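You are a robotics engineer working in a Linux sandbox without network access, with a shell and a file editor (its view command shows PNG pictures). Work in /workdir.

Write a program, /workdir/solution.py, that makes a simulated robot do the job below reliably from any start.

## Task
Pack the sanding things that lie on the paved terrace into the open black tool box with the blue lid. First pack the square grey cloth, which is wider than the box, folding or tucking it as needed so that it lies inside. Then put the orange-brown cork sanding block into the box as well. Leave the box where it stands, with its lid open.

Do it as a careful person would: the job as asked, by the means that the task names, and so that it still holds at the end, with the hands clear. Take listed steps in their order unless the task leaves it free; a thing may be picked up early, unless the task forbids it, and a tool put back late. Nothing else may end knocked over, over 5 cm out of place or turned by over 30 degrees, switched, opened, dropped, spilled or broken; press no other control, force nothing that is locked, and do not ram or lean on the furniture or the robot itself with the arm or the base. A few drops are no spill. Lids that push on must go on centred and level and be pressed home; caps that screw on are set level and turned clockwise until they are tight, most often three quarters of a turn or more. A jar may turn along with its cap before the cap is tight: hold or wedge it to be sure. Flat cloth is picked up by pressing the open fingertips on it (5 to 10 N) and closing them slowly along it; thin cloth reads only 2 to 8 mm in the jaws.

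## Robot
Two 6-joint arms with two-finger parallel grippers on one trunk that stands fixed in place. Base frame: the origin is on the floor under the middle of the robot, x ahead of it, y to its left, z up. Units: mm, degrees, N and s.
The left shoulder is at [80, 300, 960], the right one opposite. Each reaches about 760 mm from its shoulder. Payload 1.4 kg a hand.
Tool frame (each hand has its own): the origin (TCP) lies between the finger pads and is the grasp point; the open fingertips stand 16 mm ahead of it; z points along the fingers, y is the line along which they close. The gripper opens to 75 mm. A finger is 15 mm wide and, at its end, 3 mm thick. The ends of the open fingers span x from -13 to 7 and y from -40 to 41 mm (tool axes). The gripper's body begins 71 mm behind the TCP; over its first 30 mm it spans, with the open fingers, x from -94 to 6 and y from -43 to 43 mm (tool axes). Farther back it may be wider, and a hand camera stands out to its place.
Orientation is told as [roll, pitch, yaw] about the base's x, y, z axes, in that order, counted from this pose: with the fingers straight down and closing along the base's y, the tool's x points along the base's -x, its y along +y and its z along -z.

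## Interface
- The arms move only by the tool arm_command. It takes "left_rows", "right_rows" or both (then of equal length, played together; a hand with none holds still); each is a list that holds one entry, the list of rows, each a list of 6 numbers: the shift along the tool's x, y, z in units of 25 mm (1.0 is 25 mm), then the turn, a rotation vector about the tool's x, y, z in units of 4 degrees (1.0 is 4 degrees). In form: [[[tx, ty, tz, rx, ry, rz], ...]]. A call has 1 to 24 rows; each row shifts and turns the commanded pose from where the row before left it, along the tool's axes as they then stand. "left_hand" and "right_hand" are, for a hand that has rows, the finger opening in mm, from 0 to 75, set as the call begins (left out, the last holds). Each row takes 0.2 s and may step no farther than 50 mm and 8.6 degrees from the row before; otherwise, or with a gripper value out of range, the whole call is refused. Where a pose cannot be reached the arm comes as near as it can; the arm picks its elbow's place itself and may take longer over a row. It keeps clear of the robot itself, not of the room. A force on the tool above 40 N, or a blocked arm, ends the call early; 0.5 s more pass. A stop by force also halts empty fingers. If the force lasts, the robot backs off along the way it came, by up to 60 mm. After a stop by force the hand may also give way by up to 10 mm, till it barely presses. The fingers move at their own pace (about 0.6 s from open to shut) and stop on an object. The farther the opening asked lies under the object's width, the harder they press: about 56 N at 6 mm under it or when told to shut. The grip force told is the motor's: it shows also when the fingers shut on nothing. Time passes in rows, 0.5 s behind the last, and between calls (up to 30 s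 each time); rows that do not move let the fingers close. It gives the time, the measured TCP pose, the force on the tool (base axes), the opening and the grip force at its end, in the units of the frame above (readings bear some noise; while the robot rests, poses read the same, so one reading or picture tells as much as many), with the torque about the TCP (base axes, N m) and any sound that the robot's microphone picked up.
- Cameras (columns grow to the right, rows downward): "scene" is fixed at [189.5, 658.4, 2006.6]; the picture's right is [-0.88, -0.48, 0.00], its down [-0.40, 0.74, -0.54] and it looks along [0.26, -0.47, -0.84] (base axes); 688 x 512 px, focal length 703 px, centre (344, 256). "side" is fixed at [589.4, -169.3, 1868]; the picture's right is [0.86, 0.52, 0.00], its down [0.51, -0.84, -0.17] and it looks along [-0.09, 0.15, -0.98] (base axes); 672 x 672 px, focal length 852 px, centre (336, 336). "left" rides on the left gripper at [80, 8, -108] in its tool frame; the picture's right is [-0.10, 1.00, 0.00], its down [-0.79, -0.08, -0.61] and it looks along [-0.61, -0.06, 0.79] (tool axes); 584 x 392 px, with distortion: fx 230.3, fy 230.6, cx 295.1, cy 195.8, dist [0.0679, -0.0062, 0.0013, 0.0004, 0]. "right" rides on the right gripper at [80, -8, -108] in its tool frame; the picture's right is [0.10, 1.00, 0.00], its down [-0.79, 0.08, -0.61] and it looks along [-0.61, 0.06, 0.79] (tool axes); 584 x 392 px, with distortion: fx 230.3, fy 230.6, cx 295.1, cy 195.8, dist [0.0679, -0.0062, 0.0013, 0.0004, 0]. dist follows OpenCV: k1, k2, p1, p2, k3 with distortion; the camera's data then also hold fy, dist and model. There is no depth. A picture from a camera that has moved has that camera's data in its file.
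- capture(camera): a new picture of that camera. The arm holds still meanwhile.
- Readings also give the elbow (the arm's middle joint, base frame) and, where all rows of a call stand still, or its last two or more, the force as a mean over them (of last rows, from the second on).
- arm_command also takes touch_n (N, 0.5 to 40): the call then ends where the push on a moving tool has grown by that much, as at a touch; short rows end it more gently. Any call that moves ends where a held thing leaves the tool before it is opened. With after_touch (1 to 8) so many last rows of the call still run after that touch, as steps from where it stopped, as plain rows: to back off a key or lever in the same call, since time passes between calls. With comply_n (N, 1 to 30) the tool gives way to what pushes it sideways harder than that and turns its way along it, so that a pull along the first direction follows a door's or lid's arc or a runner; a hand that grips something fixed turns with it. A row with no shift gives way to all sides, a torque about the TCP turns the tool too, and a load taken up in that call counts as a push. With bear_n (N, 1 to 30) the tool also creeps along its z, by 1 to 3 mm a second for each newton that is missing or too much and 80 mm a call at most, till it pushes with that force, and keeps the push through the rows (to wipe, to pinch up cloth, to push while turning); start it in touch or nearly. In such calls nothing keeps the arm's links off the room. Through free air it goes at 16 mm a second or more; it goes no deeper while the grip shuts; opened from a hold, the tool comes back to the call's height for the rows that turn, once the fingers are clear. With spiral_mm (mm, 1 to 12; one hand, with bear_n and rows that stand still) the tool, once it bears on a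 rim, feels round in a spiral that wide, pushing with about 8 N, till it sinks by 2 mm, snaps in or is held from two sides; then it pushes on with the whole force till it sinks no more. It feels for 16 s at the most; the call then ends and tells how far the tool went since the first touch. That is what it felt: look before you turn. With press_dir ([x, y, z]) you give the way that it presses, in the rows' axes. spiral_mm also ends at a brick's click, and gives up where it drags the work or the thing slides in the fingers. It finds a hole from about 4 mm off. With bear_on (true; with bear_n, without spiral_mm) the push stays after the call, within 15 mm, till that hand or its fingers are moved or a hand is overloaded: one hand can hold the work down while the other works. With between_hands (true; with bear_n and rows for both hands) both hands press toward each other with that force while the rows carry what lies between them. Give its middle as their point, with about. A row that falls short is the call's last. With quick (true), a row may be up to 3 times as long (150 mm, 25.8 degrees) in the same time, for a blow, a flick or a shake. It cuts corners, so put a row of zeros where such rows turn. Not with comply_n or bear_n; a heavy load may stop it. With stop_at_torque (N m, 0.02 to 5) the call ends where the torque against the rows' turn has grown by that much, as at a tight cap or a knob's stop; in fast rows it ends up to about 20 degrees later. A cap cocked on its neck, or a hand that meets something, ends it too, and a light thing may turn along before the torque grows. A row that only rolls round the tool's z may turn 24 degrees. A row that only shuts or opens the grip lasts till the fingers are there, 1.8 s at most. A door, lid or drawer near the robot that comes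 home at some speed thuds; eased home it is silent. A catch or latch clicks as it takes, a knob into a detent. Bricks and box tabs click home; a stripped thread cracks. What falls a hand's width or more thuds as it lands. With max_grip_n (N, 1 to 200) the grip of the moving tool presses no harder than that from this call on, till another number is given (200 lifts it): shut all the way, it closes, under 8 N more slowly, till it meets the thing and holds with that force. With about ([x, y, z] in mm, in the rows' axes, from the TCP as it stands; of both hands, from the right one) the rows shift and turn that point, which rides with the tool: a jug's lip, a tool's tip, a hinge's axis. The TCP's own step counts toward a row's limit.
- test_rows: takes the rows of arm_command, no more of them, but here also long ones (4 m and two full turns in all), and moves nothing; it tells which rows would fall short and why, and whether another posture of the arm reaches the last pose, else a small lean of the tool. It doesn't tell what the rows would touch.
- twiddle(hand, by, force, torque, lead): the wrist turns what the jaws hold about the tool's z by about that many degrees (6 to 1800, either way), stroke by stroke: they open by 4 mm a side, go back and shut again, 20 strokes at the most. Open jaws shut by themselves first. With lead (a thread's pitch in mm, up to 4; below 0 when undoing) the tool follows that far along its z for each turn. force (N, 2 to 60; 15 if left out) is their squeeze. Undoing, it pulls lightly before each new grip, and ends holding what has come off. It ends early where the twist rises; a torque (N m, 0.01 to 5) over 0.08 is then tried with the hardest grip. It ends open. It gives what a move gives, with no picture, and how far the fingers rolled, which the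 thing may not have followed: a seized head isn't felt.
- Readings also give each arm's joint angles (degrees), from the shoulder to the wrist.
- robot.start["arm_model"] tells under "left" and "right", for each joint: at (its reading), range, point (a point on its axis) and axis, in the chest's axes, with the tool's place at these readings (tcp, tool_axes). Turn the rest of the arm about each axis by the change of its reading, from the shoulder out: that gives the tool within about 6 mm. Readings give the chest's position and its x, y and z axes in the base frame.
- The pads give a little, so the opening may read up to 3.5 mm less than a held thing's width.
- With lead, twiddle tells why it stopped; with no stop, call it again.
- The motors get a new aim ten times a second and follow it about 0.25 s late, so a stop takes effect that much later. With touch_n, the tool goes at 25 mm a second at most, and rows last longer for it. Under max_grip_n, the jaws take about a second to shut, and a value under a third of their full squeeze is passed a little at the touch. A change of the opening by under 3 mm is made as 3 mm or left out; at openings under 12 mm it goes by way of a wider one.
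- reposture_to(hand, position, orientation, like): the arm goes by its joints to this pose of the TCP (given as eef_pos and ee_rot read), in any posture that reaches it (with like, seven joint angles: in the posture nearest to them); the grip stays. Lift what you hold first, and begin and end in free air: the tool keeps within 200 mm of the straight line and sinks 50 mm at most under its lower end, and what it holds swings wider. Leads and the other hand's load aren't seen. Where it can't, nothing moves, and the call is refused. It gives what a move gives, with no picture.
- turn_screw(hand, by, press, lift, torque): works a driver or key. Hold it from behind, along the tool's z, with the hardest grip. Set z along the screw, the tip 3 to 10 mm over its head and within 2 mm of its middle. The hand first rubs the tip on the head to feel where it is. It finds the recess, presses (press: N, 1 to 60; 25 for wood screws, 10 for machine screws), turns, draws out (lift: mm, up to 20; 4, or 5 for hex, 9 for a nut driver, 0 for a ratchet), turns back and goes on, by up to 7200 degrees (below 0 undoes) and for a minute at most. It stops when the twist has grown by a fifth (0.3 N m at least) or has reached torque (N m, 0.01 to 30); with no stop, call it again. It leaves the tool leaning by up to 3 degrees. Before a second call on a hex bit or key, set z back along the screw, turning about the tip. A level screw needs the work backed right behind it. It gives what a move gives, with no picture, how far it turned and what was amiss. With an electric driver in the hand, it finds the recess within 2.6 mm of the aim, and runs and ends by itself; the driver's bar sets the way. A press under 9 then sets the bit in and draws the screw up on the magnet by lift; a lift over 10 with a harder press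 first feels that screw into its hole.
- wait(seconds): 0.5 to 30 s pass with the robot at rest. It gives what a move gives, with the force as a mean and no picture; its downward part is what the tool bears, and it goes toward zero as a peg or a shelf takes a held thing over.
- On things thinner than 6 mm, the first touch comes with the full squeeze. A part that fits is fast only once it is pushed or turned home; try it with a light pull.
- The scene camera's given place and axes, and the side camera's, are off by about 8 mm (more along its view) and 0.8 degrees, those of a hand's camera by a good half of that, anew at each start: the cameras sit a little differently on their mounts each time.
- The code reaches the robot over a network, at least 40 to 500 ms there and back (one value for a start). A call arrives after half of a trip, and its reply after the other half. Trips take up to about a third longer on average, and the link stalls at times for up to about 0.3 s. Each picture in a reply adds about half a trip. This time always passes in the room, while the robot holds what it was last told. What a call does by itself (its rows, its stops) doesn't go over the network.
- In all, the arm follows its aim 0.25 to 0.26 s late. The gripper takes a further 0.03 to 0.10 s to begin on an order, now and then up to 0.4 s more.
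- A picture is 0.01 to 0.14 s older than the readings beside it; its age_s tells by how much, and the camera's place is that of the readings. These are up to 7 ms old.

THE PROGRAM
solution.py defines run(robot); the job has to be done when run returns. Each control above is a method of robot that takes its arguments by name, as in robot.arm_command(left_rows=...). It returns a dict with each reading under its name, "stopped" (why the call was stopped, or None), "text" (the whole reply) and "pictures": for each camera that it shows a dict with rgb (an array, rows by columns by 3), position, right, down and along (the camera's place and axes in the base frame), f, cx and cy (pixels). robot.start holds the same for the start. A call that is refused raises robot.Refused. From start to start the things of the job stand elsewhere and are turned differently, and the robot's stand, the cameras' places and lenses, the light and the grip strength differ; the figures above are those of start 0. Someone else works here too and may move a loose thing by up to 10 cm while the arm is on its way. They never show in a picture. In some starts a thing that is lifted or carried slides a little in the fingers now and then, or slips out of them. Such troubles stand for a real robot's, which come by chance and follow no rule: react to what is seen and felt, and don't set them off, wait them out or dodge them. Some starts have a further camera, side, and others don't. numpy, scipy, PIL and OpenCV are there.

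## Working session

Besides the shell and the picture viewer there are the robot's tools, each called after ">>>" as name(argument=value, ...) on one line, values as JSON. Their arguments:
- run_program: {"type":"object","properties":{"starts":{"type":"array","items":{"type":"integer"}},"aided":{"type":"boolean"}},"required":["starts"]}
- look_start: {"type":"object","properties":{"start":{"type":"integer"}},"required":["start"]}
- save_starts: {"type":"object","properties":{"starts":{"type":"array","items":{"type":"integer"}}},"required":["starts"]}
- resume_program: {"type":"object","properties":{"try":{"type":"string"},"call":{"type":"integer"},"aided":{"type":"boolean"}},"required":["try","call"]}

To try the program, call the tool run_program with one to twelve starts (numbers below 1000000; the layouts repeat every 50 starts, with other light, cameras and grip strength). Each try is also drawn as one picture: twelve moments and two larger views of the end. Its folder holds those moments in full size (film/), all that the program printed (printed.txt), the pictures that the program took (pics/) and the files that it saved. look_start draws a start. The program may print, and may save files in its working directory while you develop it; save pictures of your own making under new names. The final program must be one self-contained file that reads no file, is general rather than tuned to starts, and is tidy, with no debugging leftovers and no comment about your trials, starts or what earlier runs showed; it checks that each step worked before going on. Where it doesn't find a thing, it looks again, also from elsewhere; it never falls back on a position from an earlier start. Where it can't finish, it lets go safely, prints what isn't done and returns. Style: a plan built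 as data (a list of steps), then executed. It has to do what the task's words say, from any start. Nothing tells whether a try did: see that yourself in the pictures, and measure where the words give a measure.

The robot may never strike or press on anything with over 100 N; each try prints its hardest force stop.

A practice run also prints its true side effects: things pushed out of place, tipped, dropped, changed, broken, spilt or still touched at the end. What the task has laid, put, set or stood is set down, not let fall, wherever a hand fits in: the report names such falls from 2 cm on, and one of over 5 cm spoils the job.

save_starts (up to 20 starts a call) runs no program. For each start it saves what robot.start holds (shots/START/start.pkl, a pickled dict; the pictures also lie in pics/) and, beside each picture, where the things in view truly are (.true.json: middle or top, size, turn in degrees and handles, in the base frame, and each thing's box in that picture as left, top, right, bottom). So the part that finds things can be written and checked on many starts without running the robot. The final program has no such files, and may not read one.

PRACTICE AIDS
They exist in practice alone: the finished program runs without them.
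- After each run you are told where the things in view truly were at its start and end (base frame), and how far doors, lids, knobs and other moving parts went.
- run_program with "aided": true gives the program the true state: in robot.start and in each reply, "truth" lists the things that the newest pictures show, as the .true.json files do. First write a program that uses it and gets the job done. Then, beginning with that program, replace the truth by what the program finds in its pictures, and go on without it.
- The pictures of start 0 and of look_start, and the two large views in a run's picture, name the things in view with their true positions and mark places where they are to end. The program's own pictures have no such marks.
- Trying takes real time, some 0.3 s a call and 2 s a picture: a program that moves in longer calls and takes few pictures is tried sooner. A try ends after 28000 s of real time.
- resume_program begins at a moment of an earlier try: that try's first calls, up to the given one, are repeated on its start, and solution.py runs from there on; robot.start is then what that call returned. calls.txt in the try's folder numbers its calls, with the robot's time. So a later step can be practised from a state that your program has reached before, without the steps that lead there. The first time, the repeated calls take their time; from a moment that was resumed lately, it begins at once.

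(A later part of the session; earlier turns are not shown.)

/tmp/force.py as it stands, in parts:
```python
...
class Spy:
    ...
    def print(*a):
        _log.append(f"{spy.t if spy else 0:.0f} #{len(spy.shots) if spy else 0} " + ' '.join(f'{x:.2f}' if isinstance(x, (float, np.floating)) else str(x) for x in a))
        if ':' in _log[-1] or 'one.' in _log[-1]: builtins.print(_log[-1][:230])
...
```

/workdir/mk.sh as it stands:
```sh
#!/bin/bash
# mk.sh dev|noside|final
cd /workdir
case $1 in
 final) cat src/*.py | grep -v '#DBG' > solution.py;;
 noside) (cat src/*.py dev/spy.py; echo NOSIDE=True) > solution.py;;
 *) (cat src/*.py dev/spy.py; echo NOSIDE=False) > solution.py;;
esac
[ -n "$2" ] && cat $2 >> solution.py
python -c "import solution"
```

```bash
cd /workdir && cat src/j_steps.py
```

```text
# ---------------------------------------------------------------- the job

SEARCH_SPOTS = xyz([500, 650, 420, 500, 650, 420], [350, 220, 600, -350, -220, -600], TERRACE)


def square(middle, half):
    return middle + lattice([-half, 0, half], [-half, 0, half], [0])


class Packing:
    """The steps of the job. Each raises Trouble where it didn't work out.

    way_up and way_in are postures, lowest first, over where a thing was taken and in the box.
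    """

    def __init__(self, robot):
        self.scene = Scene(robot)
        self.arm = self.scene.arms[0]
        self.cloth = self.heap = self.block = self.grip = self.berth = self.held = None
        self.way_up = self.way_in = self.overhang = self.views = None
        self.hold_ups = 0

    def lift_hands(self):
        """Up and a little outward, which is away from whatever stands between the hands."""
        for arm in self.scene.arms:
            (tcp, axes), facing = arm.pose(), turn(2, arm.posture()[0])
            tilted = facing @ turn(1, -np.arange(0, 45, 3) * DEG) @ facing.T @ axes
            q, short = arm.kin.solve(tcp + 75 * UP, tilted)
            goal = q[np.argmin(short)] + [arm.side * 7 * DEG, 0, 0, 0, 0, 0]
            arm.follow(np.clip(goal, arm.kin.low, arm.kin.high), 0.5)

    def find_box(self):
        scene = self.scene
        scene.overview()
        for arm in scene.arms:
            box = None if scene.box else BOX_LOOK.find(arm.look())
            if box:
                scene.adopt(box)
        if not scene.box:
            raise Trouble("the tool box is not to be seen")

    def calibrate(self):
        self.scene.calibrate(self.arm)

    def expect_hold(self):
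        if not self.arm.holds():
            raise Trouble("the hand is empty")

    def search(self, hints, finder, distance):
        """Looks closely at the hinted places, then all over, and again at an off-centre find."""
        scene = self.scene

        def find_at(spot):
            view = scene.look_at(scene.nearer_arm(spot), square(spot, distance / 3), distance)
            return finder(view, scene.box)

        for spot in [*hints, *SEARCH_SPOTS]:
            found = find_at(spot)
            if found and norm(found.origin - spot) > 80:
                found = find_at(found.origin)
            if found:
                return found
        raise Trouble("it is not to be seen")

    def hover(self, postures):
        """Goes down these postures, lowest first, till the fingertips are about to touch."""
        scene, arm = self.scene, self.arm
        above = scene.planner(arm, opening=arm.opening).climb(postures[-1], TRAVEL_HEIGHT - 30)
        self.way_up = np.vstack([postures[:-1], above])
        scene.travel(arm, self.way_up[-1])
        arm.follow(self.way_up[:0:-1], 0.5)
        arm.settle(self.way_up[1], 4)

    def look_inside(self):
        scene, arm = self.scene, self.arm
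        scene.free_hand(arm)
        close = scene.look_at(arm, scene.box.to_base(INSIDE_MARKS), 340, likeness=0.3)
        self.views = [close, *scene.survey()]

    # ------------------------------------------------------------ the cloth

    def find_cloth(self):
        scene = self.scene
        hints = cloth_hints(scene.survey(), scene.box)
        self.cloth = self.overhang or self.search(hints, cloth_on_terrace, 400)
        self.arm = scene.nearer_arm(self.cloth.origin)

    def reach_for_cloth(self):
        scene, arm = self.scene, self.arm
        if not self.overhang:
            self.cloth = cloth_on_terrace(scene.look_at(arm, square(self.cloth.origin, 140), 330),
                                          scene.box)
        if not self.cloth:
            raise Trouble("it is no longer where it was")
        self.hover(scene.planner(arm).pinch(self.cloth))

    def pinch_cloth(self):
        self.arm.follow(self.way_up[0], 0.15)
        self.arm.bear_down(7, [(6, OPEN, STILL), (3, 55, STILL), (3, 35, STILL), (3, 15, STILL),
                               (4, 0, STILL)])

    def lift_cloth(self):
        self.expect_hold()
        self.scene.rise(self.arm, CLOTH_HEIGHT, opening=10)
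        self.expect_hold()

    def lower_cloth(self):
        scene, arm = self.scene, self.arm
        scene.overview()
        end = np.sign(scene.box.axes[:, 0] @ [0.3, arm.side, 0])
        self.way_in = scene.planner(arm, opening=arm.width() + 25).cloth_delivery(end)
        scene.travel(arm, self.way_in[-1], 0.6, opening=10, hanging=HANGING_CLOTH)
        arm.pause()
        self.expect_hold()
        arm.follow(self.way_in[::-1], 0.3)

    def release_cloth(self):
        self.arm.set_fingers(self.arm.width() + 28)
        self.arm.follow(self.way_in[:-2], 0.4)

    def check_cloth(self):
        self.overhang = cloth_on_rim(self.views, self.scene.box)
        self.heap = cloth_in_box(self.views, self.scene.box)
        if self.overhang:
            raise Trouble("it hangs over the rim")
        if self.heap is None:
            raise Trouble("it is not in the box")

    # ------------------------------------------------------------ the sanding block

    def find_block(self):
        seen = [find_block(view, self.scene.box) for view in self.scene.survey()] + [self.block]
        self.block = self.search([block.origin for block in seen if block], find_block, 330)
        self.arm = self.scene.nearer_arm(self.block.origin)

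    def measure_block(self, view):
        """Places the block by the hand's last picture; returns how far that moves it."""
        scene, arm, before = self.scene, self.arm, self.block
        block = find_block(view, scene.box)
        if not block:
            raise Trouble("the sanding block is no longer where it was")
        half_turns = np.pi * round((before.yaw - block.yaw) / np.pi)
        scene.belief.assume("block", block.pose() + [0, 0, half_turns], [20, 20, 0.2])
        scene.belief.absorb(lambda: behind_box(arm.view(), scene.box).seen_by(
            block.at(scene.belief["block"])), block.look, ARM_PLAY)
        self.block = block.at(scene.belief["block"])
        print('block', self.block.pose() / [1, 1, DEG], scene.belief.last / [1, 1, 1, DEG, DEG, DEG])  #DBG
        return self.block.shift_from(before)

    def choose_grip(self):
        scene, arm = self.scene, self.arm
        self.measure_block(scene.look_at(arm, square(self.block.origin, 70), 260))
        self.grip, self.berth = scene.planner(arm).grip_for(self.block, self.heap)
        print('choice', self.grip / [DEG, 1 / 55, 1, DEG, DEG], self.berth / [1, 1, DEG, DEG, DEG])  #DBG

    def slide_block(self):
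        """Where no square grip fits, the fingertips draw the block by its top to a better place."""
        scene, arm = self.scene, self.arm
        for _ in range(3):
            awkward = scene.planner(arm).awkward(self.block, self.grip)
            slide = awkward and scene.planner(arm, opening=0).slide(self.block)
            if not slide:
                return
            postures, stroke = slide
            arm.set_fingers(0)
            self.hover(postures)
            arm.follow(postures[0], 0.15)
            arm.bear_down(3, [(5, 0, STILL)])
            if arm.pose()[0][2] < arm.kin.pose(postures[0])[0][2] - 12:
                raise Trouble("the sanding block is not under the fingertips")
            arm.bear_down(3, [(3, 0, STILL), (24, 0, stroke)])
            scene.free_hand(arm)
            self.block = self.block.at(self.block.pose() + FOLLOWING * stroke)
            self.choose_grip()

    def reach_for_block(self):
        scene, arm = self.scene, self.arm
        planner = scene.planner(arm)
        line = planner.grasp(self.block, self.grip)[0]
        print('plan', self.grip / [DEG, 1 / 55, 1, DEG, DEG], planner.clearance(line))  #DBG
        self.way_up = np.vstack([line[0], planner.climb(line[1], TRAVEL_HEIGHT)])
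        scene.travel(arm, self.way_up[-1])
        arm.follow(self.way_up[:1:-1], 0.5)

    def grip_block(self):
        scene, arm = self.scene, self.arm
        for level in (1, 1, 0):
            if self.measure_block(arm.look()) > 22:
                raise Trouble("the sanding block has been moved")
            planner = scene.planner(arm)
            line, short, self.held = planner.grasp(self.block, planner.adapt(self.block, self.grip))
            if short.max() > 4 or planner.clearance(line).min() < -3:
                raise Trouble("it lies where the hand can't get at it")
            arm.follow(line[level], 0.25)
            miss = arm.settle(line[level])
            print('  tcp', self.block.to_own(arm.pose()[0]), miss)  #DBG
        if miss > 9:
            raise Trouble("the fingers did not get down beside the block")
        arm.set_fingers(2 * self.block.half[1] - 12)
        print('  grip', arm.width())  #DBG
        if abs(arm.width() - 2 * self.block.half[1]) > 5:
            raise Trouble("the fingers did not close squarely on the block")

    def lift_block(self):
        self.expect_hold()
        self.scene.rise(self.arm, held=self.held.balls())
        self.expect_hold()

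    def measure_hold(self):
        """Looks how the block sits between the fingers."""
        self.arm.look()
        look, view, before = self.block.look, self.arm.view_in_tool(), self.held
        self.held = max(before, look.fit(view, before), key=lambda h: look.match(view.seen_by(h)))
        print('  hold', look.match(view.seen_by(before)), look.match(view.seen_by(self.held)), self.held.origin - before.origin, to_rotvec(self.held.axes @ before.axes.T) / DEG)  #DBG

    def carry_block(self):
        scene, arm = self.scene, self.arm
        scene.overview()
        for _ in range(2):
            self.measure_hold()
            planner = scene.planner(arm, opening=arm.width() + 6, held=self.held.balls(),
                                    margin=8 * self.hold_ups)
            self.berth = planner.berth_for(self.held, self.heap, self.berth)
            self.way_in = planner.climb(planner.rate_berths(self.held, self.heap, self.berth)[0],
                                        TRAVEL_HEIGHT + 40)
            print('  berth', self.berth / [1, 1, DEG, DEG, DEG], planner.clearance(self.way_in))  #DBG
            scene.travel(arm, self.way_in[-1], 0.6, held=self.held.balls())
            self.expect_hold()

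    def lower_block(self):
        arm = self.arm
        arm.follow(self.way_in[:0:-1], 0.3)
        arm.settle(self.way_in[1], 3)
        arm.follow(self.way_in[0], 0.2)
        print('  down', arm.pose()[0] - arm.kin.pose(self.way_in[0])[0], arm.reading[arm.name + '_ft_force'])  #DBG
        arm.bear_down(3, [(3, arm.opening, STILL)])
        (tcp, axes), held = arm.pose(), self.held
        corners = tcp + (block_corners(held.half) @ held.axes.T + held.origin) @ axes.T
        gap = corners[:, 2].min() - TERRACE - TUB_FLOOR
        cushion = 30 * ramp(norm((corners - self.heap)[:, :2]).min(), 110, 60)
        print('  gap', gap, cushion, sinking(axes @ held.axes, held.half), arm.look() and '')  #DBG
        if gap - cushion > min(8 + 6 * self.hold_ups, 48 - sinking(axes @ held.axes, held.half)):
            self.hold_ups += 1
            raise Trouble("it did not get down to the box's floor")

    def release_block(self):
        self.arm.set_fingers(self.arm.width() + 8)
        self.arm.follow(self.way_in, 0.3)

    def check_block(self):
        if not any(block_in_box(view, self.scene.box) for view in self.views):
            raise Trouble("it is not in the box")

    # ------------------------------------------------------------ giving up

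    def put_back(self):
        """Sets what the hand still holds down where it was taken from."""
        scene, arm = self.scene, self.arm
        if arm.holds():
            scene.rise(arm, TRAVEL_HEIGHT + 40)
            scene.travel(arm, self.way_up[-1], 0.5, hanging=HANGING_CLOTH[:1])
            arm.follow(self.way_up[::-1], 0.3)

    def withdraw(self):
        if self.scene.box:
            self.scene.clear_away()


Step = namedtuple("Step", "what action again")       # again: where to go on after trouble

PLAN = [
    Step("lift the hands", Packing.lift_hands, "find the tool box"),
    Step("find the tool box", Packing.find_box, "lift the hands"),

    Step("find the cloth", Packing.find_cloth, "look for the cloth in the box"),
    Step("calibrate the arm for the cloth", Packing.calibrate, "find the cloth"),
    Step("reach for the cloth", Packing.reach_for_cloth, "find the cloth"),
    Step("pinch the cloth", Packing.pinch_cloth, "find the cloth"),
    Step("lift the cloth", Packing.lift_cloth, "look for the cloth in the box"),
    Step("lower the cloth into the box", Packing.lower_cloth, "lift the cloth"),
    Step("release the cloth", Packing.release_cloth, "look for the cloth in the box"),
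    Step("look for the cloth in the box", Packing.look_inside, "look for the cloth in the box"),
    Step("see that the cloth lies inside", Packing.check_cloth, "find the cloth"),

    Step("find the block", Packing.find_block, "look at the packed box"),
    Step("calibrate the arm for the block", Packing.calibrate, "find the block"),
    Step("choose a grip on the block", Packing.choose_grip, "find the block"),
    Step("slide the block into easy reach", Packing.slide_block, "find the block"),
    Step("reach for the block", Packing.reach_for_block, "find the block"),
    Step("grip the block", Packing.grip_block, "find the block"),
    Step("lift the block", Packing.lift_block, "look at the packed box"),
    Step("carry the block over the box", Packing.carry_block, "lift the block"),
    Step("set the block down in the box", Packing.lower_block, "lift the block"),
    Step("release the block", Packing.release_block, "look at the packed box"),
    Step("look at the packed box", Packing.look_inside, "look at the packed box"),
    Step("see that the block lies inside", Packing.check_block, "find the block"),
    Step("see that the cloth still lies inside", Packing.check_cloth, "look at the packed box"),
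]
GIVING_UP = [Step("put back what is held", Packing.put_back, None),
             Step("take the hands away", Packing.withdraw, None)]
TRIES = 5


def attempt(robot, job, step):
    """Runs a step and tells whether it worked. A picture that can't be made out is a failure."""
    try:
        robot.step = step.what  #DBG
        step.action(job)
    except (Trouble, robot.Refused, ValueError, IndexError, cv2.error) as trouble:
        if not isinstance(trouble, Trouble): print(traceback.format_exc()[-600:])  #DBG
        print(f"Could not {step.what}: {trouble}")
        return False
    return True


def run(robot):
    job, names = Packing(robot), [step.what for step in PLAN]
    index, failures = 0, [0] * len(PLAN)
    robot.job = job  #DBG
    while index < len(PLAN):
        if attempt(robot, job, PLAN[index]):
            index += 1
            continue
        failures[index] += 1
        if failures[index] == TRIES:
            for step in GIVING_UP:
                attempt(robot, job, step)
            print("Not done:", "; ".join(names[index:]))
            return
        index = names.index(PLAN[index].again)
    print("Done: the cloth and the sanding block lie in the tool box.")
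```

```bash
cd /workdir && cat src/c_pictures.py && sed -n 60,240p runs/034_start274/calls.txt | cut -c1-150 | awk 'NR%1==0' | head -100
```

```text
# ---------------------------------------------------------------- pictures

def ramp(value, zero, one):
    return np.clip((value - zero) / (one - zero), 0, 1)


def blur(image, sigma):
    return cv2.GaussianBlur(np.asarray(image, np.float32), (0, 0), sigma)


def grow(mask, pixels):
    disc = cv2.getStructuringElement(cv2.MORPH_ELLIPSE, (2 * pixels + 1,) * 2)
    return cv2.dilate(mask.astype(np.uint8), disc) > 0


def sample(image, pixels):
    """The image's values at these pixels; 0 outside it."""
    grid = pixels.reshape(-1, pixels.shape[-2], 2).astype(np.float32)
    values = cv2.remap(np.asarray(image, np.float32), grid, None, cv2.INTER_LINEAR)
    return values.reshape(pixels.shape[:-1] + image.shape[2:])


def patches(mask, least):
    """The mask's connected parts of at least that many pixels, largest first."""
    labels, _ = ndimage.label(mask)
    sizes = np.bincount(labels.ravel())
    return [labels == i for i in np.argsort(-sizes) if i and sizes[i] >= least]


class Solid:
    """A convex shape, for its outline in a picture and for what it hides."""

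    def __init__(self, corners, spacing=8.0):
        hull = ConvexHull(corners)
        self.corners = corners[hull.vertices]
        self.faces = np.unique(hull.equations.round(4), axis=0)
        marks = []
        for i, triangle in enumerate(hull.simplices):
            for k, j in enumerate(hull.neighbors[i]):
                sides = hull.equations[[i, j], :3]
                if j < i or sides[0] @ sides[1] > 0.9999:
                    continue
                a, b = corners[np.delete(triangle, k)]
                count = int(norm(b - a) / spacing + 0.5)
                marks += [[a + (b - a) * (n + 0.5) / count, (b - a) / norm(b - a), *sides]
                          for n in range(count)]
        self.marks = np.array(marks)

    def outline(self, eye):
        """Points on the outline seen from the eye, and the way outward from each."""
        point, along, one, other = np.moveaxis(self.marks, 1, 0)
        on = ((eye - point) * one).sum(1) * ((eye - point) * other).sum(1) < 0
        out = np.cross(along, eye - point)
        out *= (np.sign((out * (one + other)).sum(1)) / norm(out))[:, None]
        return point[on], out[on]

    def hides(self, eye, points):
        start = eye @ self.faces[:, :3].T + self.faces[:, 3]
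        rate = (points - eye) @ self.faces[:, :3].T + 1e-9
        enter = np.where(rate < 0, -start / rate, 0).max(-1)
        leave = np.where(rate > 0, -start / rate, 1).min(-1)
        return np.maximum(enter, 0) < np.minimum(leave, 0.99)


TUB_SHAPE = Solid(np.vstack([rounded_rectangle(*(TUB[:2] - 4.5), 11, 2),
                             rounded_rectangle(*TUB[:2], 11, TUB[2])]))
LID_SHAPE = Solid((np.vstack([rounded_rectangle(*(LID[:2] - inset), 16 - inset, HINGE[2] + z)
                              for inset, z in ((0, 2), (2.5, LID[2] - 13), (6, LID[2] - 4),
                                               (15, LID[2]))])
                   - HINGE) @ Box.LID_TURN.T + HINGE)
LATCHES = [lattice(xs, [-217, -208], [-13, 25]) @ Box.LID_TURN.T + HINGE
           for xs in ([-145, -97], [97, 145])]


class View:
    """One picture with its camera; free marks the pixels that the robot does not cover."""

    def __init__(self, picture):
        self.rgb = np.asarray(picture["rgb"], np.float32)
        self.eye = np.array(picture["position"], float)
        self.axes = np.array([picture[k] for k in ("right", "down", "along")], float).T
        self.focal = np.array([picture["f"], picture.get("fy", picture["f"])])
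        self.centre = np.array([picture["cx"], picture["cy"]]) - 0.5
        self.distortion = np.array(picture.get("dist", np.zeros(5)), float)
        self.free = np.ones(self.rgb.shape[:2], bool)
        pixels = np.dstack(np.indices(self.free.shape)[::-1])
        flat = cv2.undistortPoints((pixels.reshape(-1, 1, 2) - self.centre) / self.focal, np.eye(3),
                                   self.distortion)
        self.straight = np.float32(flat * self.focal + self.centre).reshape(pixels.shape)
        self.shade = np.log(self.rgb.mean(2) + 8)
        red, green, blue = np.moveaxis(np.log(blur(self.rgb, 0.7) + 8), 2, 0)
        self.tint = np.dstack([red - blue, green - (red + blue) / 2])
        grey = norm(self.tint * [1, 3]) < 0.35
        black = grey & (self.shade < np.percentile(self.shade[grey], 25))
        cast = np.median(self.tint[black], 0)
        bleach = np.interp(np.exp(red) - 8, [160, 225, 246, 255], [1, 0.9, 0.8, 0.66])
        self.orange = self.tint[..., 0] / bleach - 0.75 * cast[0]
        self.tint -= cast
        self.blueness = ramp(-self.tint[..., 0], 0.1, 0.55)
        self.blue = grow(~grow(self.blueness < 0.4, 6), 6)
        self.corkness = self.like_cork(0.56)
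        self.dark = self.shade < np.percentile(self.shade, 75) - 0.3

    def like_cork(self, tone):
        """How much each pixel has the colour of cork that looks this orange, from 0 to 1."""
        return ramp(self.orange / tone, 0.59, 0.84) * (abs(self.tint[..., 1] - 0.07) < 0.11)

    def lens(self, local):
        """Pixels of points given in the camera's own axes."""
        ahead = np.maximum(local[..., 2], 1e-3 + norm(local[..., :2]) / 2.2)
        x, y = local[..., 0] / ahead, local[..., 1] / ahead
        k1, k2, p1, p2, k3 = self.distortion
        r = x * x + y * y
        gain = 1 + r * (k1 + r * (k2 + r * k3))
        return self.centre + self.focal * np.stack(
            [x * gain + 2 * p1 * x * y + p2 * (r + 2 * x * x),
             y * gain + 2 * p2 * x * y + p1 * (r + 2 * y * y)], -1)

    def project(self, points):
        return self.lens((points - self.eye) @ self.axes)

    def on_level(self, pixel, z):
        """Where the ray through this pixel meets that height."""
        straight = sample(self.straight, np.array([pixel]))[0]
        ray = self.axes @ np.r_[(straight - self.centre) / self.focal, 1]
        return self.eye + ray * (z - self.eye[2]) / min(ray[2], -1e-3)

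    def paint(self, corners):
        """The pixels that a convex shape covers."""
        local, near = (corners - self.eye) @ self.axes, 8.0
        front, back = local[local[:, 2] > near], local[local[:, 2] <= near, None]
        cuts = back + (front - back) * (near - back[..., 2:]) / (front - back)[..., 2:]
        local, mask = np.vstack([front, *cuts]), np.zeros(self.free.shape, np.uint8)
        if len(local):
            pixels = self.centre + self.focal * local[:, :2] / local[:, 2:]
            cv2.fillConvexPoly(mask, cv2.convexHull(np.int32(np.round(pixels * 8))), 1, shift=3)
        if self.distortion.any():
            mask = cv2.remap(mask, self.straight, None, cv2.INTER_NEAREST)
        return mask > 0

    def blank_balls(self, centres, radii):
        mask = self.free.astype(np.uint8)
        sizes = radii * self.focal[0] / norm(centres - self.eye)
        for (u, v), size in zip(self.project(centres), sizes):
            cv2.circle(mask, (int(u), int(v)), int(size), 0, -1)
        self.free = mask > 0

    def moved(self, fix):
        """The same picture with the camera shifted and turned (a rotation vector)."""
        view = copy.copy(self)
        view.eye, view.axes = self.eye + fix[:3], from_rotvec(fix[3:]) @ self.axes
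        return view

    def into(self, origin, axes):
        """The same picture with the camera given in another frame."""
        view = copy.copy(self)
        view.eye, view.axes = (self.eye - origin) @ axes, axes.T @ self.axes
        return view

    def out_of(self, origin, axes):
        return self.into(-origin @ axes, axes.T)

    def seen_by(self, thing):
        return self.into(thing.origin, thing.axes)

    def find_edges(self, feature, points, outward, reach, least):
        """Where the feature falls off near these outline points: point, pixel, normal."""
        pixel = self.project(points)
        across = np.cross(outward, points - self.eye)
        tangent = self.project(points + across / norm(across)[:, None]) - pixel
        normal = tangent[:, ::-1] * [1, -1] / (norm(tangent)[:, None] + 1e-9)
        normal *= np.sign(((self.project(points + outward) - pixel) * normal).sum(1))[:, None]
        if not len(points):
            return points, pixel, normal
        steps, rows = np.arange(-reach - 3, reach + 3.1, 0.5), np.arange(len(points))
        line = pixel[:, None] + steps[:, None] * normal[:, None]

        def slope(image, sigma):
            return ndimage.gaussian_filter1d(sample(image, line), sigma, 1, 1, mode="nearest")

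        usable = ndimage.minimum_filter1d(sample(self.free, line), 9, mode="constant") > 0.99
        fall = -5 * slope(feature, 2.0) * usable * usable[:, [len(steps) // 2]]
        best = np.argmax(fall * np.exp(-0.5 * (steps / reach) ** 2), 1)
        good = fall[rows, best] > least
        change = norm(slope(self.rgb, 1.4))
        best = np.argmax((change * (abs(steps - steps[best, None]) <= 2))[:, 1:-1], 1) + 1
        before, peak, after = (change[rows, best + k] for k in (-1, 0, 1))
        good &= (peak > before) & (peak > after)
        offset = steps[best] + 0.25 * (after - before) / (abs(2 * peak - before - after) + 1e-6)
        return points[good], (pixel + offset[:, None] * normal)[good], normal[good]


def edge_misfit(view, points, pixels, normals):
    return ((view.project(points) - pixels) * normals).sum(1)


60 160.5 s arm_command
61 162.3 s arm_command
62 162.7 s capture
63 169.0 s arm_command
64 169.4 s capture
65 182.2 s arm_command
66 184.0 s arm_command
67 186.5 s arm_command
68 187.8 s arm_command
69 189.0 s arm_command
70 190.7 s arm_command
71 192.6 s arm_command
72 193.7 s reposture_to
73 195.1 s arm_command
74 200.8 s arm_command
75 201.9 s reposture_to
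76 205.4 s arm_command
77 207.6 s arm_command
78 210.1 s arm_command
79 210.4 s capture
80 224.5 s arm_command
81 226.9 s arm_command
82 229.3 s arm_command
83 230.6 s arm_command
84 232.3 s arm_command
85 234.2 s arm_command
86 235.3 s reposture_to
87 236.8 s arm_command
88 242.4 s arm_command
89 243.5 s reposture_to
90 247.0 s arm_command
91 249.1 s arm_command
92 251.7 s arm_command
93 252.0 s capture
94 267.5 s arm_command
95 269.5 s arm_command
96 271.9 s arm_command
97 273.2 s arm_command
98 274.9 s arm_command
99 276.8 s arm_command
100 277.9 s reposture_to
101 279.3 s arm_command
102 285.0 s arm_command
103 286.1 s reposture_to
104 289.6 s arm_command
105 291.7 s arm_command
106 294.2 s arm_command
107 294.6 s capture
108 309.4 s arm_command
109 311.7 s arm_command
110 312.0 s capture
111 315.0 s arm_command
112 320.3 s arm_command
113 320.6 s capture
114 321.3 s capture
115 326.7 s arm_command
116 327.1 s capture
117 329.4 s arm_command
118 329.8 s capture
119 344.2 s arm_command
120 346.0 s arm_command
121 348.5 s arm_command
122 349.8 s arm_command
123 351.4 s arm_command
124 353.3 s arm_command
125 354.4 s reposture_to
126 355.9 s arm_command
127 361.5 s arm_command
128 362.6 s reposture_to
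129 366.1 s arm_command
130 368.1 s arm_command
131 370.7 s arm_command
132 371.1 s capture
133 384.9 s arm_command
134 386.9 s arm_command
135 389.4 s arm_command
136 390.6 s arm_command
137 392.3 s arm_command
138 394.2 s arm_command
139 395.3 s reposture_to
140 396.9 s arm_command
141 402.6 s arm_command
142 403.7 s reposture_to
143 407.1 s arm_command
144 409.1 s arm_command
145 411.5 s arm_command
146 411.9 s capture
147 425.6 s arm_command
148 427.5 s arm_command
149 430.0 s arm_command
150 431.3 s arm_command
151 433.0 s arm_command
152 434.9 s arm_command
153 436.0 s reposture_to
154 437.4 s arm_command
155 443.1 s arm_command
156 444.3 s reposture_to
157 447.3 s arm_command
158 449.5 s arm_command
159 452.1 s arm_command
```

```bash
cd /workdir && python - <<'E'
from PIL import Image, ImageDraw
import glob
fs=sorted(glob.glob('runs/034_start274/pics/*_right.png'))[1:]
print(len(fs))
W,H=389,261
im=Image.new('RGB',(W*4,H*6))
for i,f in enumerate(fs[:24]):
    a=Image.open(f).convert('RGB').resize((W,H)); ImageDraw.Draw(a).text((3,3),f.split('/')[-1],fill='yellow'); im.paste(a,((i%4)*W,(i//4)*H))
im.save('pics/m274.jpg',quality=88)
E
```

```text
23
```

View /workdir/pics/m274.jpg

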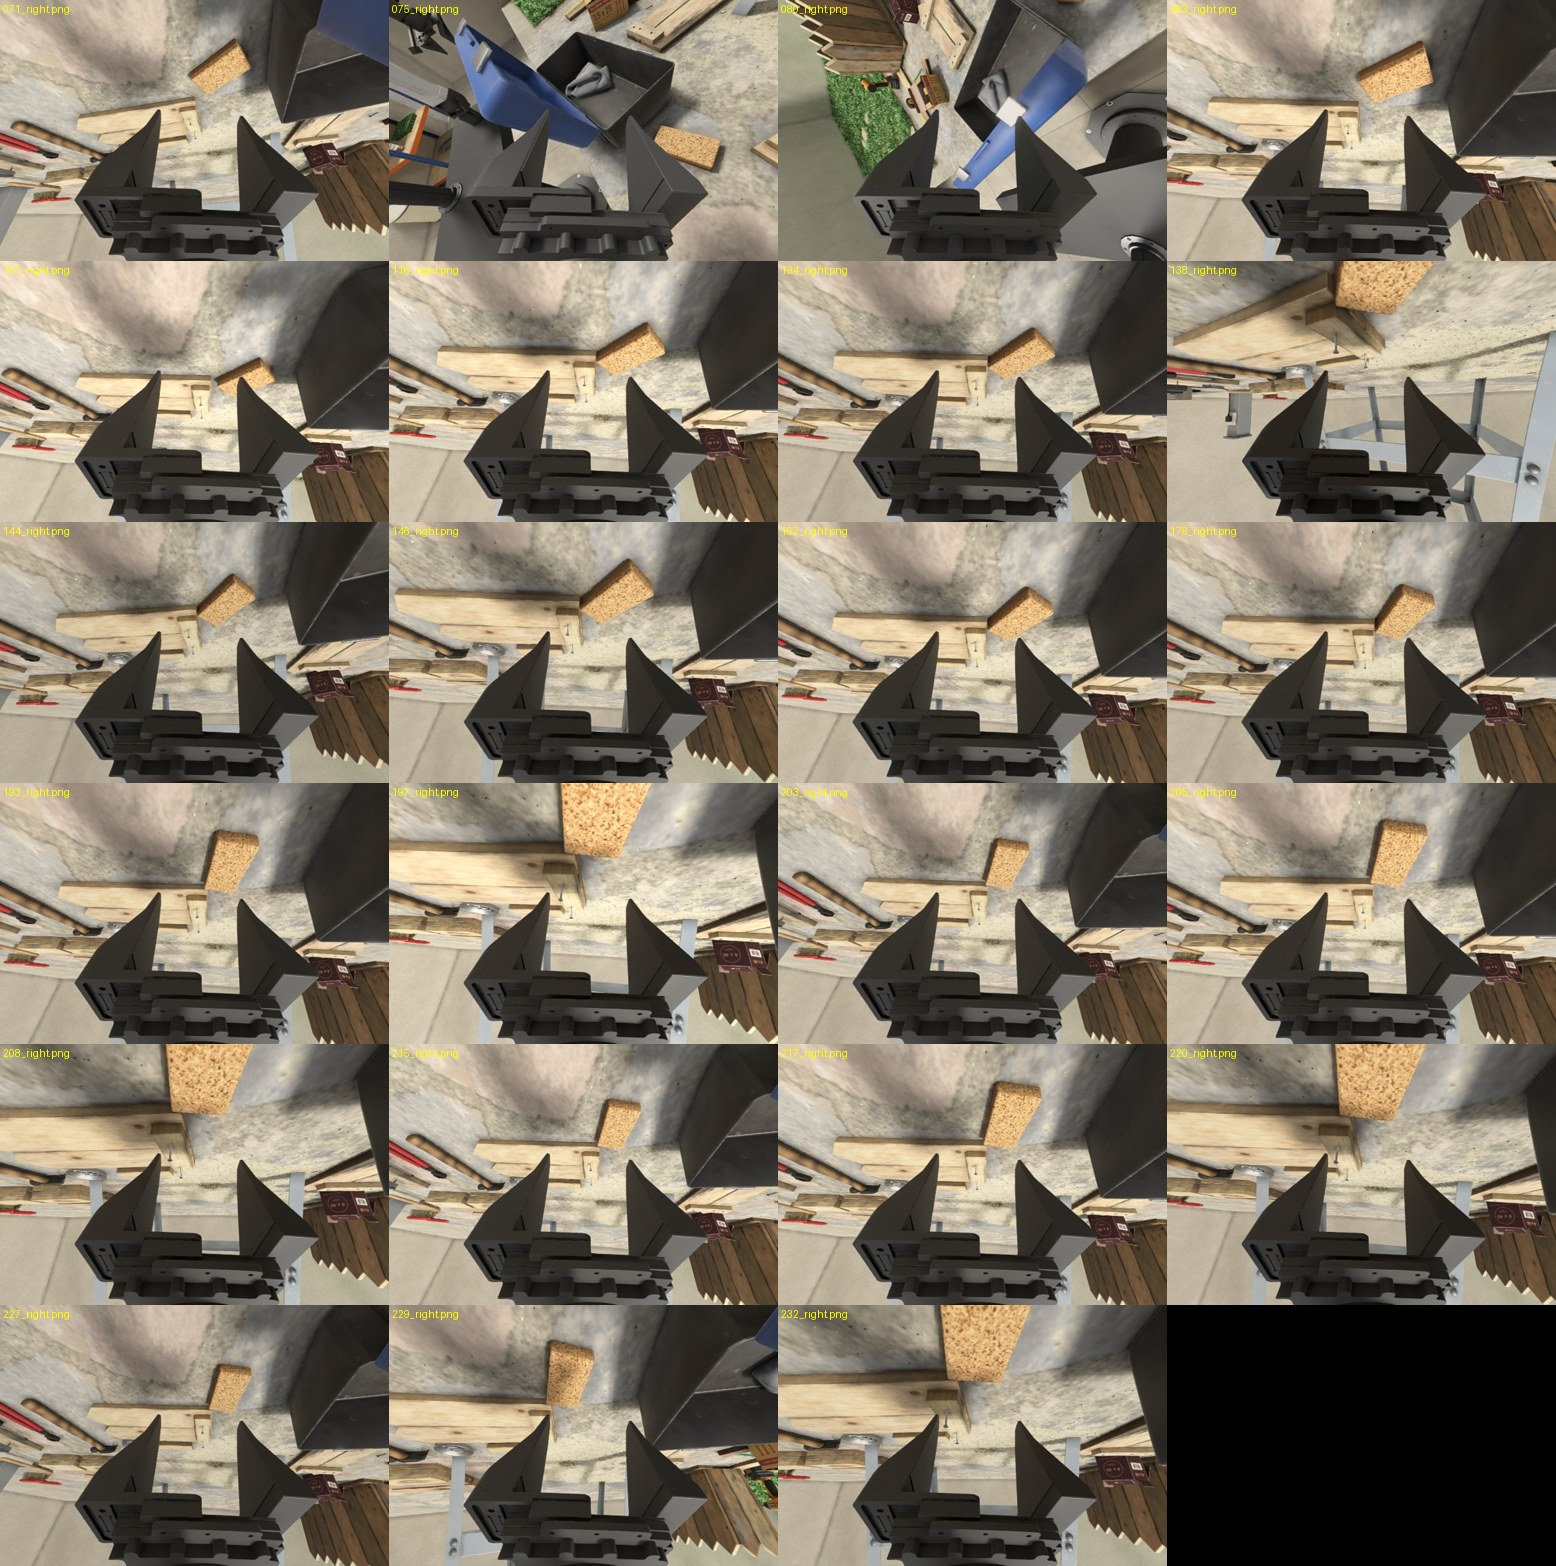

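```bash
cd /workdir && ./mk.sh && cp solution.py dev/cur.py && cp dev/final_v2.py solution.py && ls shots | head -80 | tr '\n' ' '; cat shots/24/pics/000_scene.true.json | head -c 1800; cat src/h_plan.py
```

```text
0 1 10 11 12 13 14 15 16 17 18 19 2 20 21 22 23 24 25 26 27 28 29 3 30 31 32 33 34 35 36 37 38 39 4 40 41 42 43 44 45 47 48 49 5 6 7 8 9 {"time_s": 0.0, "things": [{"name": "rag", "centre": [559.0, 389.0, 803.0], "corners": [[690.0, 258.0, 804.0], [697.0, 524.0, 803.0], [433.0, 528.0, 804.0], [426.0, 261.0, 803.0]], "top_z": 806.0, "own_corners": [[697.0, 524.0, 803.0], [433.0, 528.0, 804.0], [426.0, 261.0, 803.0], [690.0, 258.0, 804.0]], "lies_open": 1.0, "box": [433, 189, 577, 303]}, {"name": "tool box", "centre": [542.0, 29.0, 861.0], "size": [400.0, 208.0, 123.0], "yaw": 100.0, "tilt": 0, "foot_top_z": [800.0, 923.0], "box": [232, 194, 464, 396]}, {"name": "sanding block", "centre": [595.0, -263.0, 815.0], "size": [110.0, 62.0, 30.0], "yaw": -60.0, "tilt": 0, "foot_top_z": [800.0, 830.0], "box": [196, 364, 263, 433]}, {"name": "tool box lid", "centre": [370.0, -1.0, 1017.0], "handles": [[378.0, 0.0, 1129.0]], "moves": "turns", "axis": [0.17, -0.99, 0.0], "pivot": [438.0, 11.0, 924.0], "now": 105.0, "shut_open": [0.0, 105.0], "box": [181, 93, 383, 287]}, {"name": "wood chip", "centre": [728.0, 254.0, 801.0], "size": [21.0, 4.0, 2.0], "yaw": 10.0, "tilt": 0, "foot_top_z": [800.0, 801.0]}, {"name": "brown screw box left flap", "centre": [748.0, 414.0, 910.0], "handles": [[756.0, 411.0, 910.0]], "moves": "turns", "axis": [-0.32, -0.95, 0.0], "pivot": [736.0, 418.0, 908.0], "now": 6.0, "shut_open": [0.0, 110.0], "box": [566, 242, 602, 255]}, {"name": "short batten", "centre": [763.0, -353.0, 827.0], "size": [144.0, 43.0, 18.0], "yaw": 0.0, "tilt": 0, "foot_top_z":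 [818.0, 836.0], "box": [193, 453, 256, 512]}, {"name": "pointed picket", "centre": [719.0, -516.0, 809.0], "size": [372.0, 88.0, 18.0], "yaw": -90.0, "tilt": 0, "foot_top_z": [800.0, 818.0], "box": [109, 451, 217, 512]}, {"name": "brown screw box lock tab", "centre": [803.0, 363.0, 912.0], "handles": [[804.0, 367.0, 913.0]], "moves": "turns", "a# ---------------------------------------------------------------- planning motions

CLUTTER_TOP = TERRACE + 115.0
TRAVEL_HEIGHT = TERRACE + 205.0
CLOTH_HEIGHT = TERRACE + 450.0               # clears the rim also if it is held far off its middle
HANGING_CLOTH = balls(xyz(0, 0, [-55, -130, -200, -260]), [25, 55, 55, 40])         # from the TCP
TIP_CORNERS = lattice([-7, 7], [-40, 40], [FINGERTIP])
RIM = np.vstack([lattice(np.linspace(-1, 1, 7) * TUB[0], [-TUB[1], TUB[1]], [TUB[2] + 2]),
                 lattice([-TUB[0], TUB[0]], [0], [TUB[2] + 2])])
INSIDE_MARKS = np.vstack([RIM, lattice([-150, -75, 0, 75, 150], [-50, 50], [20])])
BOX_MARKS = np.vstack([RIM, lattice([-210, 0, 210], [150], [330])])
APPROACH = np.array([0, 32])
HOVER = np.array([0, 15, 45])[:, None, None] * UP
STROKE = 100.0                               # of the hand, to slide the block
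FOLLOWING = 0.6                              # the share of it that the soft wrist passes on
BERTH_RANGES = [([-160, -60, yaw - 0.9, -0.5, -0.3], [160, 60, yaw + 0.9, 0.5, 0.3])
                for yaw in np.arange(4) * np.pi / 2]
BERTH_RANGES += [([-140, -40, yaw - 0.4, -0.2, low], [140, 40, yaw + 0.4, 0.2, high])
                 for yaw in (0, np.pi)
                 for low, high in ((-1.68, -1.46), (-1.3, -0.3), (0.3, 1.3), (1.46, 1.68))]


class Held(namedtuple("Held", "half origin axes")):
    """The block's frame in the tool's. Between the pads it can slide (x, z) and pivot."""

    def pose(self):
        return np.zeros(3)

    def at(self, slip):
        pivot = turn(1, slip[2])
        return Held(self.half, pivot @ self.origin + [slip[0], 0, slip[1]], pivot @ self.axes)

    def balls(self):
        inner = lattice(*(np.linspace(15 - h, h - 15, round(h / 15)) for h in self.half))
        return np.vstack([balls(points @ self.axes.T + self.origin, radius) for points, radius in
                          ((inner + UP * self.half, 17), (block_corners(self.half), 2))])


def sinking(axes, half):
    """How far the middle of a block that touches down like this sinks till it rests."""
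    upright = abs(axes[..., 2, :])
    return upright @ half - half[np.argmax(upright / half * [0.6, 0.6, 1], -1)]


class Planner:
    """Chooses postures and ways for one arm, with what it holds, around the box."""

    def __init__(self, arm, box, opening=OPEN, held=None, hanging=None, margin=0.0):
        self.arm, self.kin, self.box, self.hanging, self.margin = arm, arm.kin, box, hanging, margin
        self.hand = arm.balls(opening) if held is None else np.vstack([arm.balls(opening), held])

    def clearance(self, q):
        """The least gap to the box; an overlap counts the more the deeper it is under the rim."""
        centres, radii = self.kin.body(q, self.hand)
        gaps = self.box.distance(centres) - radii
        depths = np.maximum(TERRACE + TUB[2] - centres[..., 2], 0)
        return (gaps + np.minimum(gaps, 0) * depths / 5).min(-1)

    def squeeze(self, q, room=35.0):
        """A penalty for slow moves close to the box."""
        gap = self.clearance(q) - self.margin
        return lack(gap, room) + 20 * lack(gap, 12) + 1000 * lack(gap, 5)

    def crowding(self, q, room=50.0):
        """A penalty for travelling near the box, the things around it or the robot's trunk."""
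        centres, radii = self.kin.body(q, self.hand)
        penalty = lack((self.box.distance(centres) - radii).min(-1), room)
        hand, radii = centres[..., -len(self.hand):, :], self.hand[:, 3]
        penalty += lack((hand[..., 2] - radii).min(-1), CLUTTER_TOP + 25)
        for column in (self.kin.base[:2], 0, self.kin.base[:2] * [1, -1]):
            penalty += lack(norm(hand[..., :2] - column).min(-1), 150)
        if self.hanging is not None:
            centres = self.kin.pose(q)[0][..., None, :] + self.hanging[:, :3]
            gaps = np.minimum(self.box.distance(centres), centres[..., 2] - CLUTTER_TOP)
            penalty += lack((gaps - self.hanging[:, 3]).min(-1), 20) / 2
        return penalty

    def near(self, cost, q, span, **effort):
        """The cheapest posture within this span of each joint around q."""
        kin, q = self.kin, np.clip(q, self.kin.low, self.kin.high)
        return evolve(lambda c: cost(c) + 2e6 * kin.past_stop(c) ** 2,
                      np.maximum(q - span, kin.low), np.minimum(q + span, kin.high), **effort)[0]

    def route(self, start, goal):
        """Postures that lead through free air to the goal."""
        line = between(start, goal, 3)

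        def vias(detours):
            return np.clip(line[:2] + detours.reshape(-1, 2, 6), self.kin.low, self.kin.high)

        def cost(detours):
            ends = np.ones((len(detours), 1, 1))
            knots = np.concatenate([start * ends, vias(detours), goal * ends], 1)
            lengths = norm(np.diff(knots, axis=1) * JOINT_TRAVEL)
            rated = self.crowding(between(knots[:, :-1], knots[:, 1:], 10))
            return ((lengths * (1 + rated.mean(-1) / 100)).sum(1) + (lengths ** 2).sum(1) / 1000
                    + rated.max((1, 2)) / 2)

        if self.crowding(between(start, goal, 40)).max() < 50:
            return line
        span = np.tile([0.6, 0.6, 0.7, 0.7, 0.7, 0.9], 2)
        return np.vstack([*vias(evolve(cost, -span, span, first=400, size=50, rounds=45)[0]), goal])

    def climb(self, q, top, extra=lambda tcp: 0):
        """Postures that lead from q, as straight as the box allows, up to this height."""
        path, bottom = [q], self.kin.pose(q)[0][2]
        for z in np.linspace(bottom, top, max(int((top - bottom + 90) / 50), 1))[1:]:
            last, below = path[-1], self.kin.pose(path[-1])[0]

            def cost(c):
                tcp = self.kin.pose(c)[0]
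                return (5 * (tcp[:, 2] - z) ** 2 + 0.2 * norm((tcp - below)[:, :2]) ** 2
                        + extra(tcp) + self.squeeze(between(last, c, 2)).mean(-1)
                        + 0.02 * norm((c - last) * JOINT_TRAVEL) ** 2)

            path.append(self.near(cost, last, 0.35, first=300, size=50, rounds=35))

    def viewpoint(self, targets, distance, like, likeness=1.0):
        """A posture, rather like the given one, from which the camera looks down on the targets."""
        sight, middle = self.arm.view_in_tool(), targets.mean(0)
        margin = blur(~grow(np.pad(~sight.free[1:-1, 1:-1], 1, constant_values=True), 12), 10)

        def cost(q):
            tcp, axes = self.kin.pose(q)
            eye = tcp + axes @ sight.eye
            shown = sample(margin, sight.project((targets - tcp[:, None]) @ axes))
            shown *= ~self.box_hides(eye[:, None], targets)
            return (3000 * (1 - shown.mean(1)) + (norm(eye - middle) - distance) ** 2 / 40
                    + 1500 * lack(unit(eye - middle)[:, 2], 0.9) + 5 * self.crowding(q)
                    + likeness * norm((q - like) * [300, 300, 300, 300, 300, 300]))

        return self.near(cost, like, np.array([0.9, 1.2, 1.2, 1.4, 1.3, 2.2]), first=1500, size=60)

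    def box_hides(self, eye, points):
        eye, points = self.box.to_own(eye), self.box.to_own(points)
        share = (TUB[2] - points[:, 2]) / np.maximum(eye[..., 2] - points[:, 2], 1)
        at_rim = points + (eye - points) * np.maximum(share, 0)[..., None]
        within = [(abs(p[..., :2]) < TUB[:2]).all(-1) for p in (points, at_rim)]
        return LID_SHAPE.hides(eye, points) | (within[0] != within[1])

    def over(self, point, roll=0.0):
        """A posture with the TCP at the point and the tool as upright as the reach allows."""
        tilts = np.arange(0, 90, 3) * DEG
        q, short = self.kin.solve(point, self.kin.leaning(point, tilts, 0, roll))
        return q[np.argmin(short)]

    def pinch(self, cloth):
        """Postures from the cloth up to 45 mm over it, with both fingertips at one height."""

        def poses(v):
            place = cloth.origin + cloth.leeway * xyz(v[:, 0], v[:, 1], 0)
            axes = self.kin.leaning(place, 0, 0, v[:, 2]) @ turn(1, v[:, 3])
            return place - FINGERTIP * axes[..., 2] + HOVER, axes

        def cost(v):
            tcp, axes = poses(v)
            q, short = self.kin.solve(tcp, axes)
            return ((50 * short ** 2 + self.squeeze(q, 25)).sum(0)
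                    + norm(cloth.leeway * v[:, :2]) ** 2 + 1e5 * (axes[..., 1] @ cloth.across) ** 2
                    + 60 * v[:, 2] ** 2 + 2000 * (v[:, 3] + 0.15) ** 2)

        best, value = evolve(cost, [-1, -1, -1.9, -0.8], [1, 1, 1.9, 0.5], first=1000, size=60)
        print('pinch', best, value)  #DBG
        if value > 20000:
            raise Trouble("it lies where the hand can't get at it")
        return self.kin.solve(*poses(best[None]))[0][:, 0]

    def cloth_delivery(self, end):
        """Postures from where the cloth is let go, near this end of the box, up till it hangs."""

        def off_centre(tcp):
            wanted = np.clip(50 + 0.55 * (tcp[:, 2] - TERRACE - TUB[2]), 50, TUB[1] - 5)
            depth = self.box.depth_within(tcp)
            return 3 * lack(depth, wanted) + 0.3 * lack(depth, TUB[1])

        def posture(v):
            tcp = self.box.to_base(v[:, :3])
            return self.kin.solve(tcp, self.kin.leaning(tcp, *v[:, 3:].T))

        def cost(v):
            q, short = posture(v)
            return (50 * short ** 2 + self.squeeze(q) + off_centre(self.box.to_base(v[:, :3]))
                    + 0.02 * (v[:, 0] - 95 * end) ** 2 + 0.3 * (v[:, 2] - 70) ** 2
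                    + 100 * norm(v[:, 3:5]) ** 2)

        ranges = [([-160, -60, 70, -0.4, -1.2, roll], [160, 60, 120, 1.3, 1.2, roll + 2.4])
                  for roll in (-2.4, 0)]
        best = evolve_each(cost, ranges, first=1500, size=70, rounds=70)
        return self.climb(posture(best[None])[0][0], CLOTH_HEIGHT, off_centre)

    def grasp(self, block, grips):
        """Postures at each grip and on the way to it, their shortfall, and the block in the hand.

        A grip is: which way round, place along the block, fingertip height, pitch and side lean.
        """
        way, along, height, pitch, lean = grips.T
        squared = turn(2, way) @ turn(1, pitch) @ FINGERS_DOWN
        axes = turn(0, lean) @ squared
        lowest = (axes[..., 2, :] @ TIP_CORNERS.T).min(-1)
        tcp = xyz(along * block.half[0], 0, 2 * (block.half[2] - BLOCK[2]) + height - lowest)
        back = np.multiply.outer(APPROACH, unit(turn(0, lean)[..., 2] - 0.5 * axes[..., 2]))
        line = tcp - 0.6 * FINGERTIP * axes[..., 2] * [0, 1, 0] + back
        in_tool = np.swapaxes(squared, -1, -2)
        return (*self.kin.solve(block.to_base(line), block.axes @ axes),
                Held(block.half, -(in_tool @ tcp[..., None])[..., 0], in_tool))

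    def scraping(self, q, block):
        """A penalty for coming low over the ground, the more so the farther from the block."""
        centres, radii = self.kin.body(q, self.hand)
        litter = np.minimum(norm((centres - block.origin)[..., :2]) + radii - 85, 60)
        return lack(centres[..., 2] - radii, block.origin[2] + litter).max(-1)

    def rate_grips(self, block, grips):
        line, short, held = self.grasp(block, grips)
        return held, (300 * short[0] ** 2 + 100 * short[1] ** 2 + 3 * self.squeeze(line, 24).max(0)
                      + self.scraping(line[0], block)
                      + (grips[:, 1:] - [0, 7, 0, 0]) ** 2 @ [800, 6, 400, 15000])

    def rate_berths(self, held, heap, berths):
        """A berth is how the block meets the box's floor: x, y, yaw, roll and pitch.

        Where the hand can't get deep enough to lay it flat, it sets it on its far end.
        """
        x, y, yaw, roll, pitch = berths.T
        lying = turn(2, self.box.yaw + yaw) @ turn(0, roll) @ turn(1, pitch)
        corners = block_corners(held.half) @ np.swapaxes(lying, -1, -2)
        place = self.box.to_base(xyz(x, y, TUB_FLOOR + 1 - corners[..., 2].min(-1)))
        axes = lying @ np.swapaxes(held.axes, -1, -2)
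        q, short = self.kin.solve(place - (axes @ held.origin[..., None])[..., 0], axes)
        fall = sinking(lying, held.half)
        return q, (300 * short ** 2 + self.squeeze(q) + 200 * (roll ** 2 + pitch ** 2)
                   + 800 * ramp(fall, 13, 20) + 10 * fall + 300 * lack(43, fall)
                   + 3 * lack(self.box.depth_within(place[..., None, :] + corners).min(-1), 32)
                   + 0.08 * lack(norm((place - heap)[..., :2]), 150))

    def grip_for(self, block, heap):
        """The grip that suits both taking the block up and setting it down, and that berth."""

        def cost(v):
            held, rating = self.rate_grips(block, v[:, :5])
            return rating + self.rate_berths(held, heap, v[:, 5:])[1]

        ranges = [([way, -0.75, 6, -0.85, -0.2, *low], [way, 0.75, 14, 0.6, 0.2, *high])
                  for way in (0, np.pi) for low, high in BERTH_RANGES]
        return np.split(evolve_each(cost, ranges, first=2500, size=80, rounds=150), 2)

    def awkward(self, block, grip):
        line, short, _ = self.grasp(block, grip)
        return abs(grip[-1]) > 4.5 * DEG or short.max() > 1 or self.clearance(line).min() < 10

    def slide(self, block):
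        """Postures from the block's top upward, and the stroke that draws it free and nearer."""
        outline = block.to_base(lattice(np.linspace(-1, 1, 5), [-1, 1], [2]) * block.half)
        shares = np.array([0.3, 0.65, 1])[:, None, None]

        def motion(v):
            spot = block.to_base(xyz(v[:, 0], v[:, 1], 2) * block.half)
            axes, stroke = self.kin.leaning(spot, *v[:, 2:5].T), STROKE * turn(2, v[:, 5])[..., 0]
            tcp = spot - FINGERTIP * axes[..., 2]
            way = np.vstack([tcp + HOVER, tcp + shares * stroke])
            return *self.kin.solve(way, axes), stroke

        def cost(v):
            q, short, stroke = motion(v)
            passed = outline + (FOLLOWING * shares * stroke)[..., None, :]
            return ((50 * short ** 2 + self.squeeze(q, 25)).sum(0) + self.scraping(q[0], block)
                    + lack(self.box.distance(passed).min(-1), 90).mean(0)
                    + 20 * norm((block.origin + stroke - self.kin.base)[:, :2] - [380, 0])
                    + v[:, :5] ** 2 @ [600, 3000, 600, 1000, 60])

        best, _ = evolve(cost, [-0.7, -0.4, -0.3, -0.9, -1.9, 0],
                         [0.7, 0.4, 1.1, 0.9, 1.9, 2 * np.pi], first=1500, size=60, rounds=80)
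        print('slide', best / [1 / 55, 1 / 31, DEG, DEG, DEG, DEG], _)  #DBG
        q, short, stroke = motion(best[None])
        feasible = short.max() < 5 and self.clearance(q).min() > 0
        return (q[:len(HOVER), 0], stroke[0]) if feasible else None

    def adapt(self, block, grip):
        """The grip, pitched no more than is needed to reach the block where it is now seen."""
        changes = np.linspace(-0.2, 0.2, 81)
        grips = grip + np.outer(changes, [0, 0, 0, 1, 0])
        return grips[np.argmin(self.rate_grips(block, grips)[1] + 20000 * changes ** 2)]

    def berth_for(self, held, heap, planned):
        """The best berth for the block as it is now held."""
        nearby = planned + np.outer([-1, 1], [15, 15, 0.1, 0.1, 0.15])
        return evolve_each(lambda v: self.rate_berths(held, heap, v)[1], [nearby, *BERTH_RANGES],
                           first=1000, size=60, rounds=70)
```

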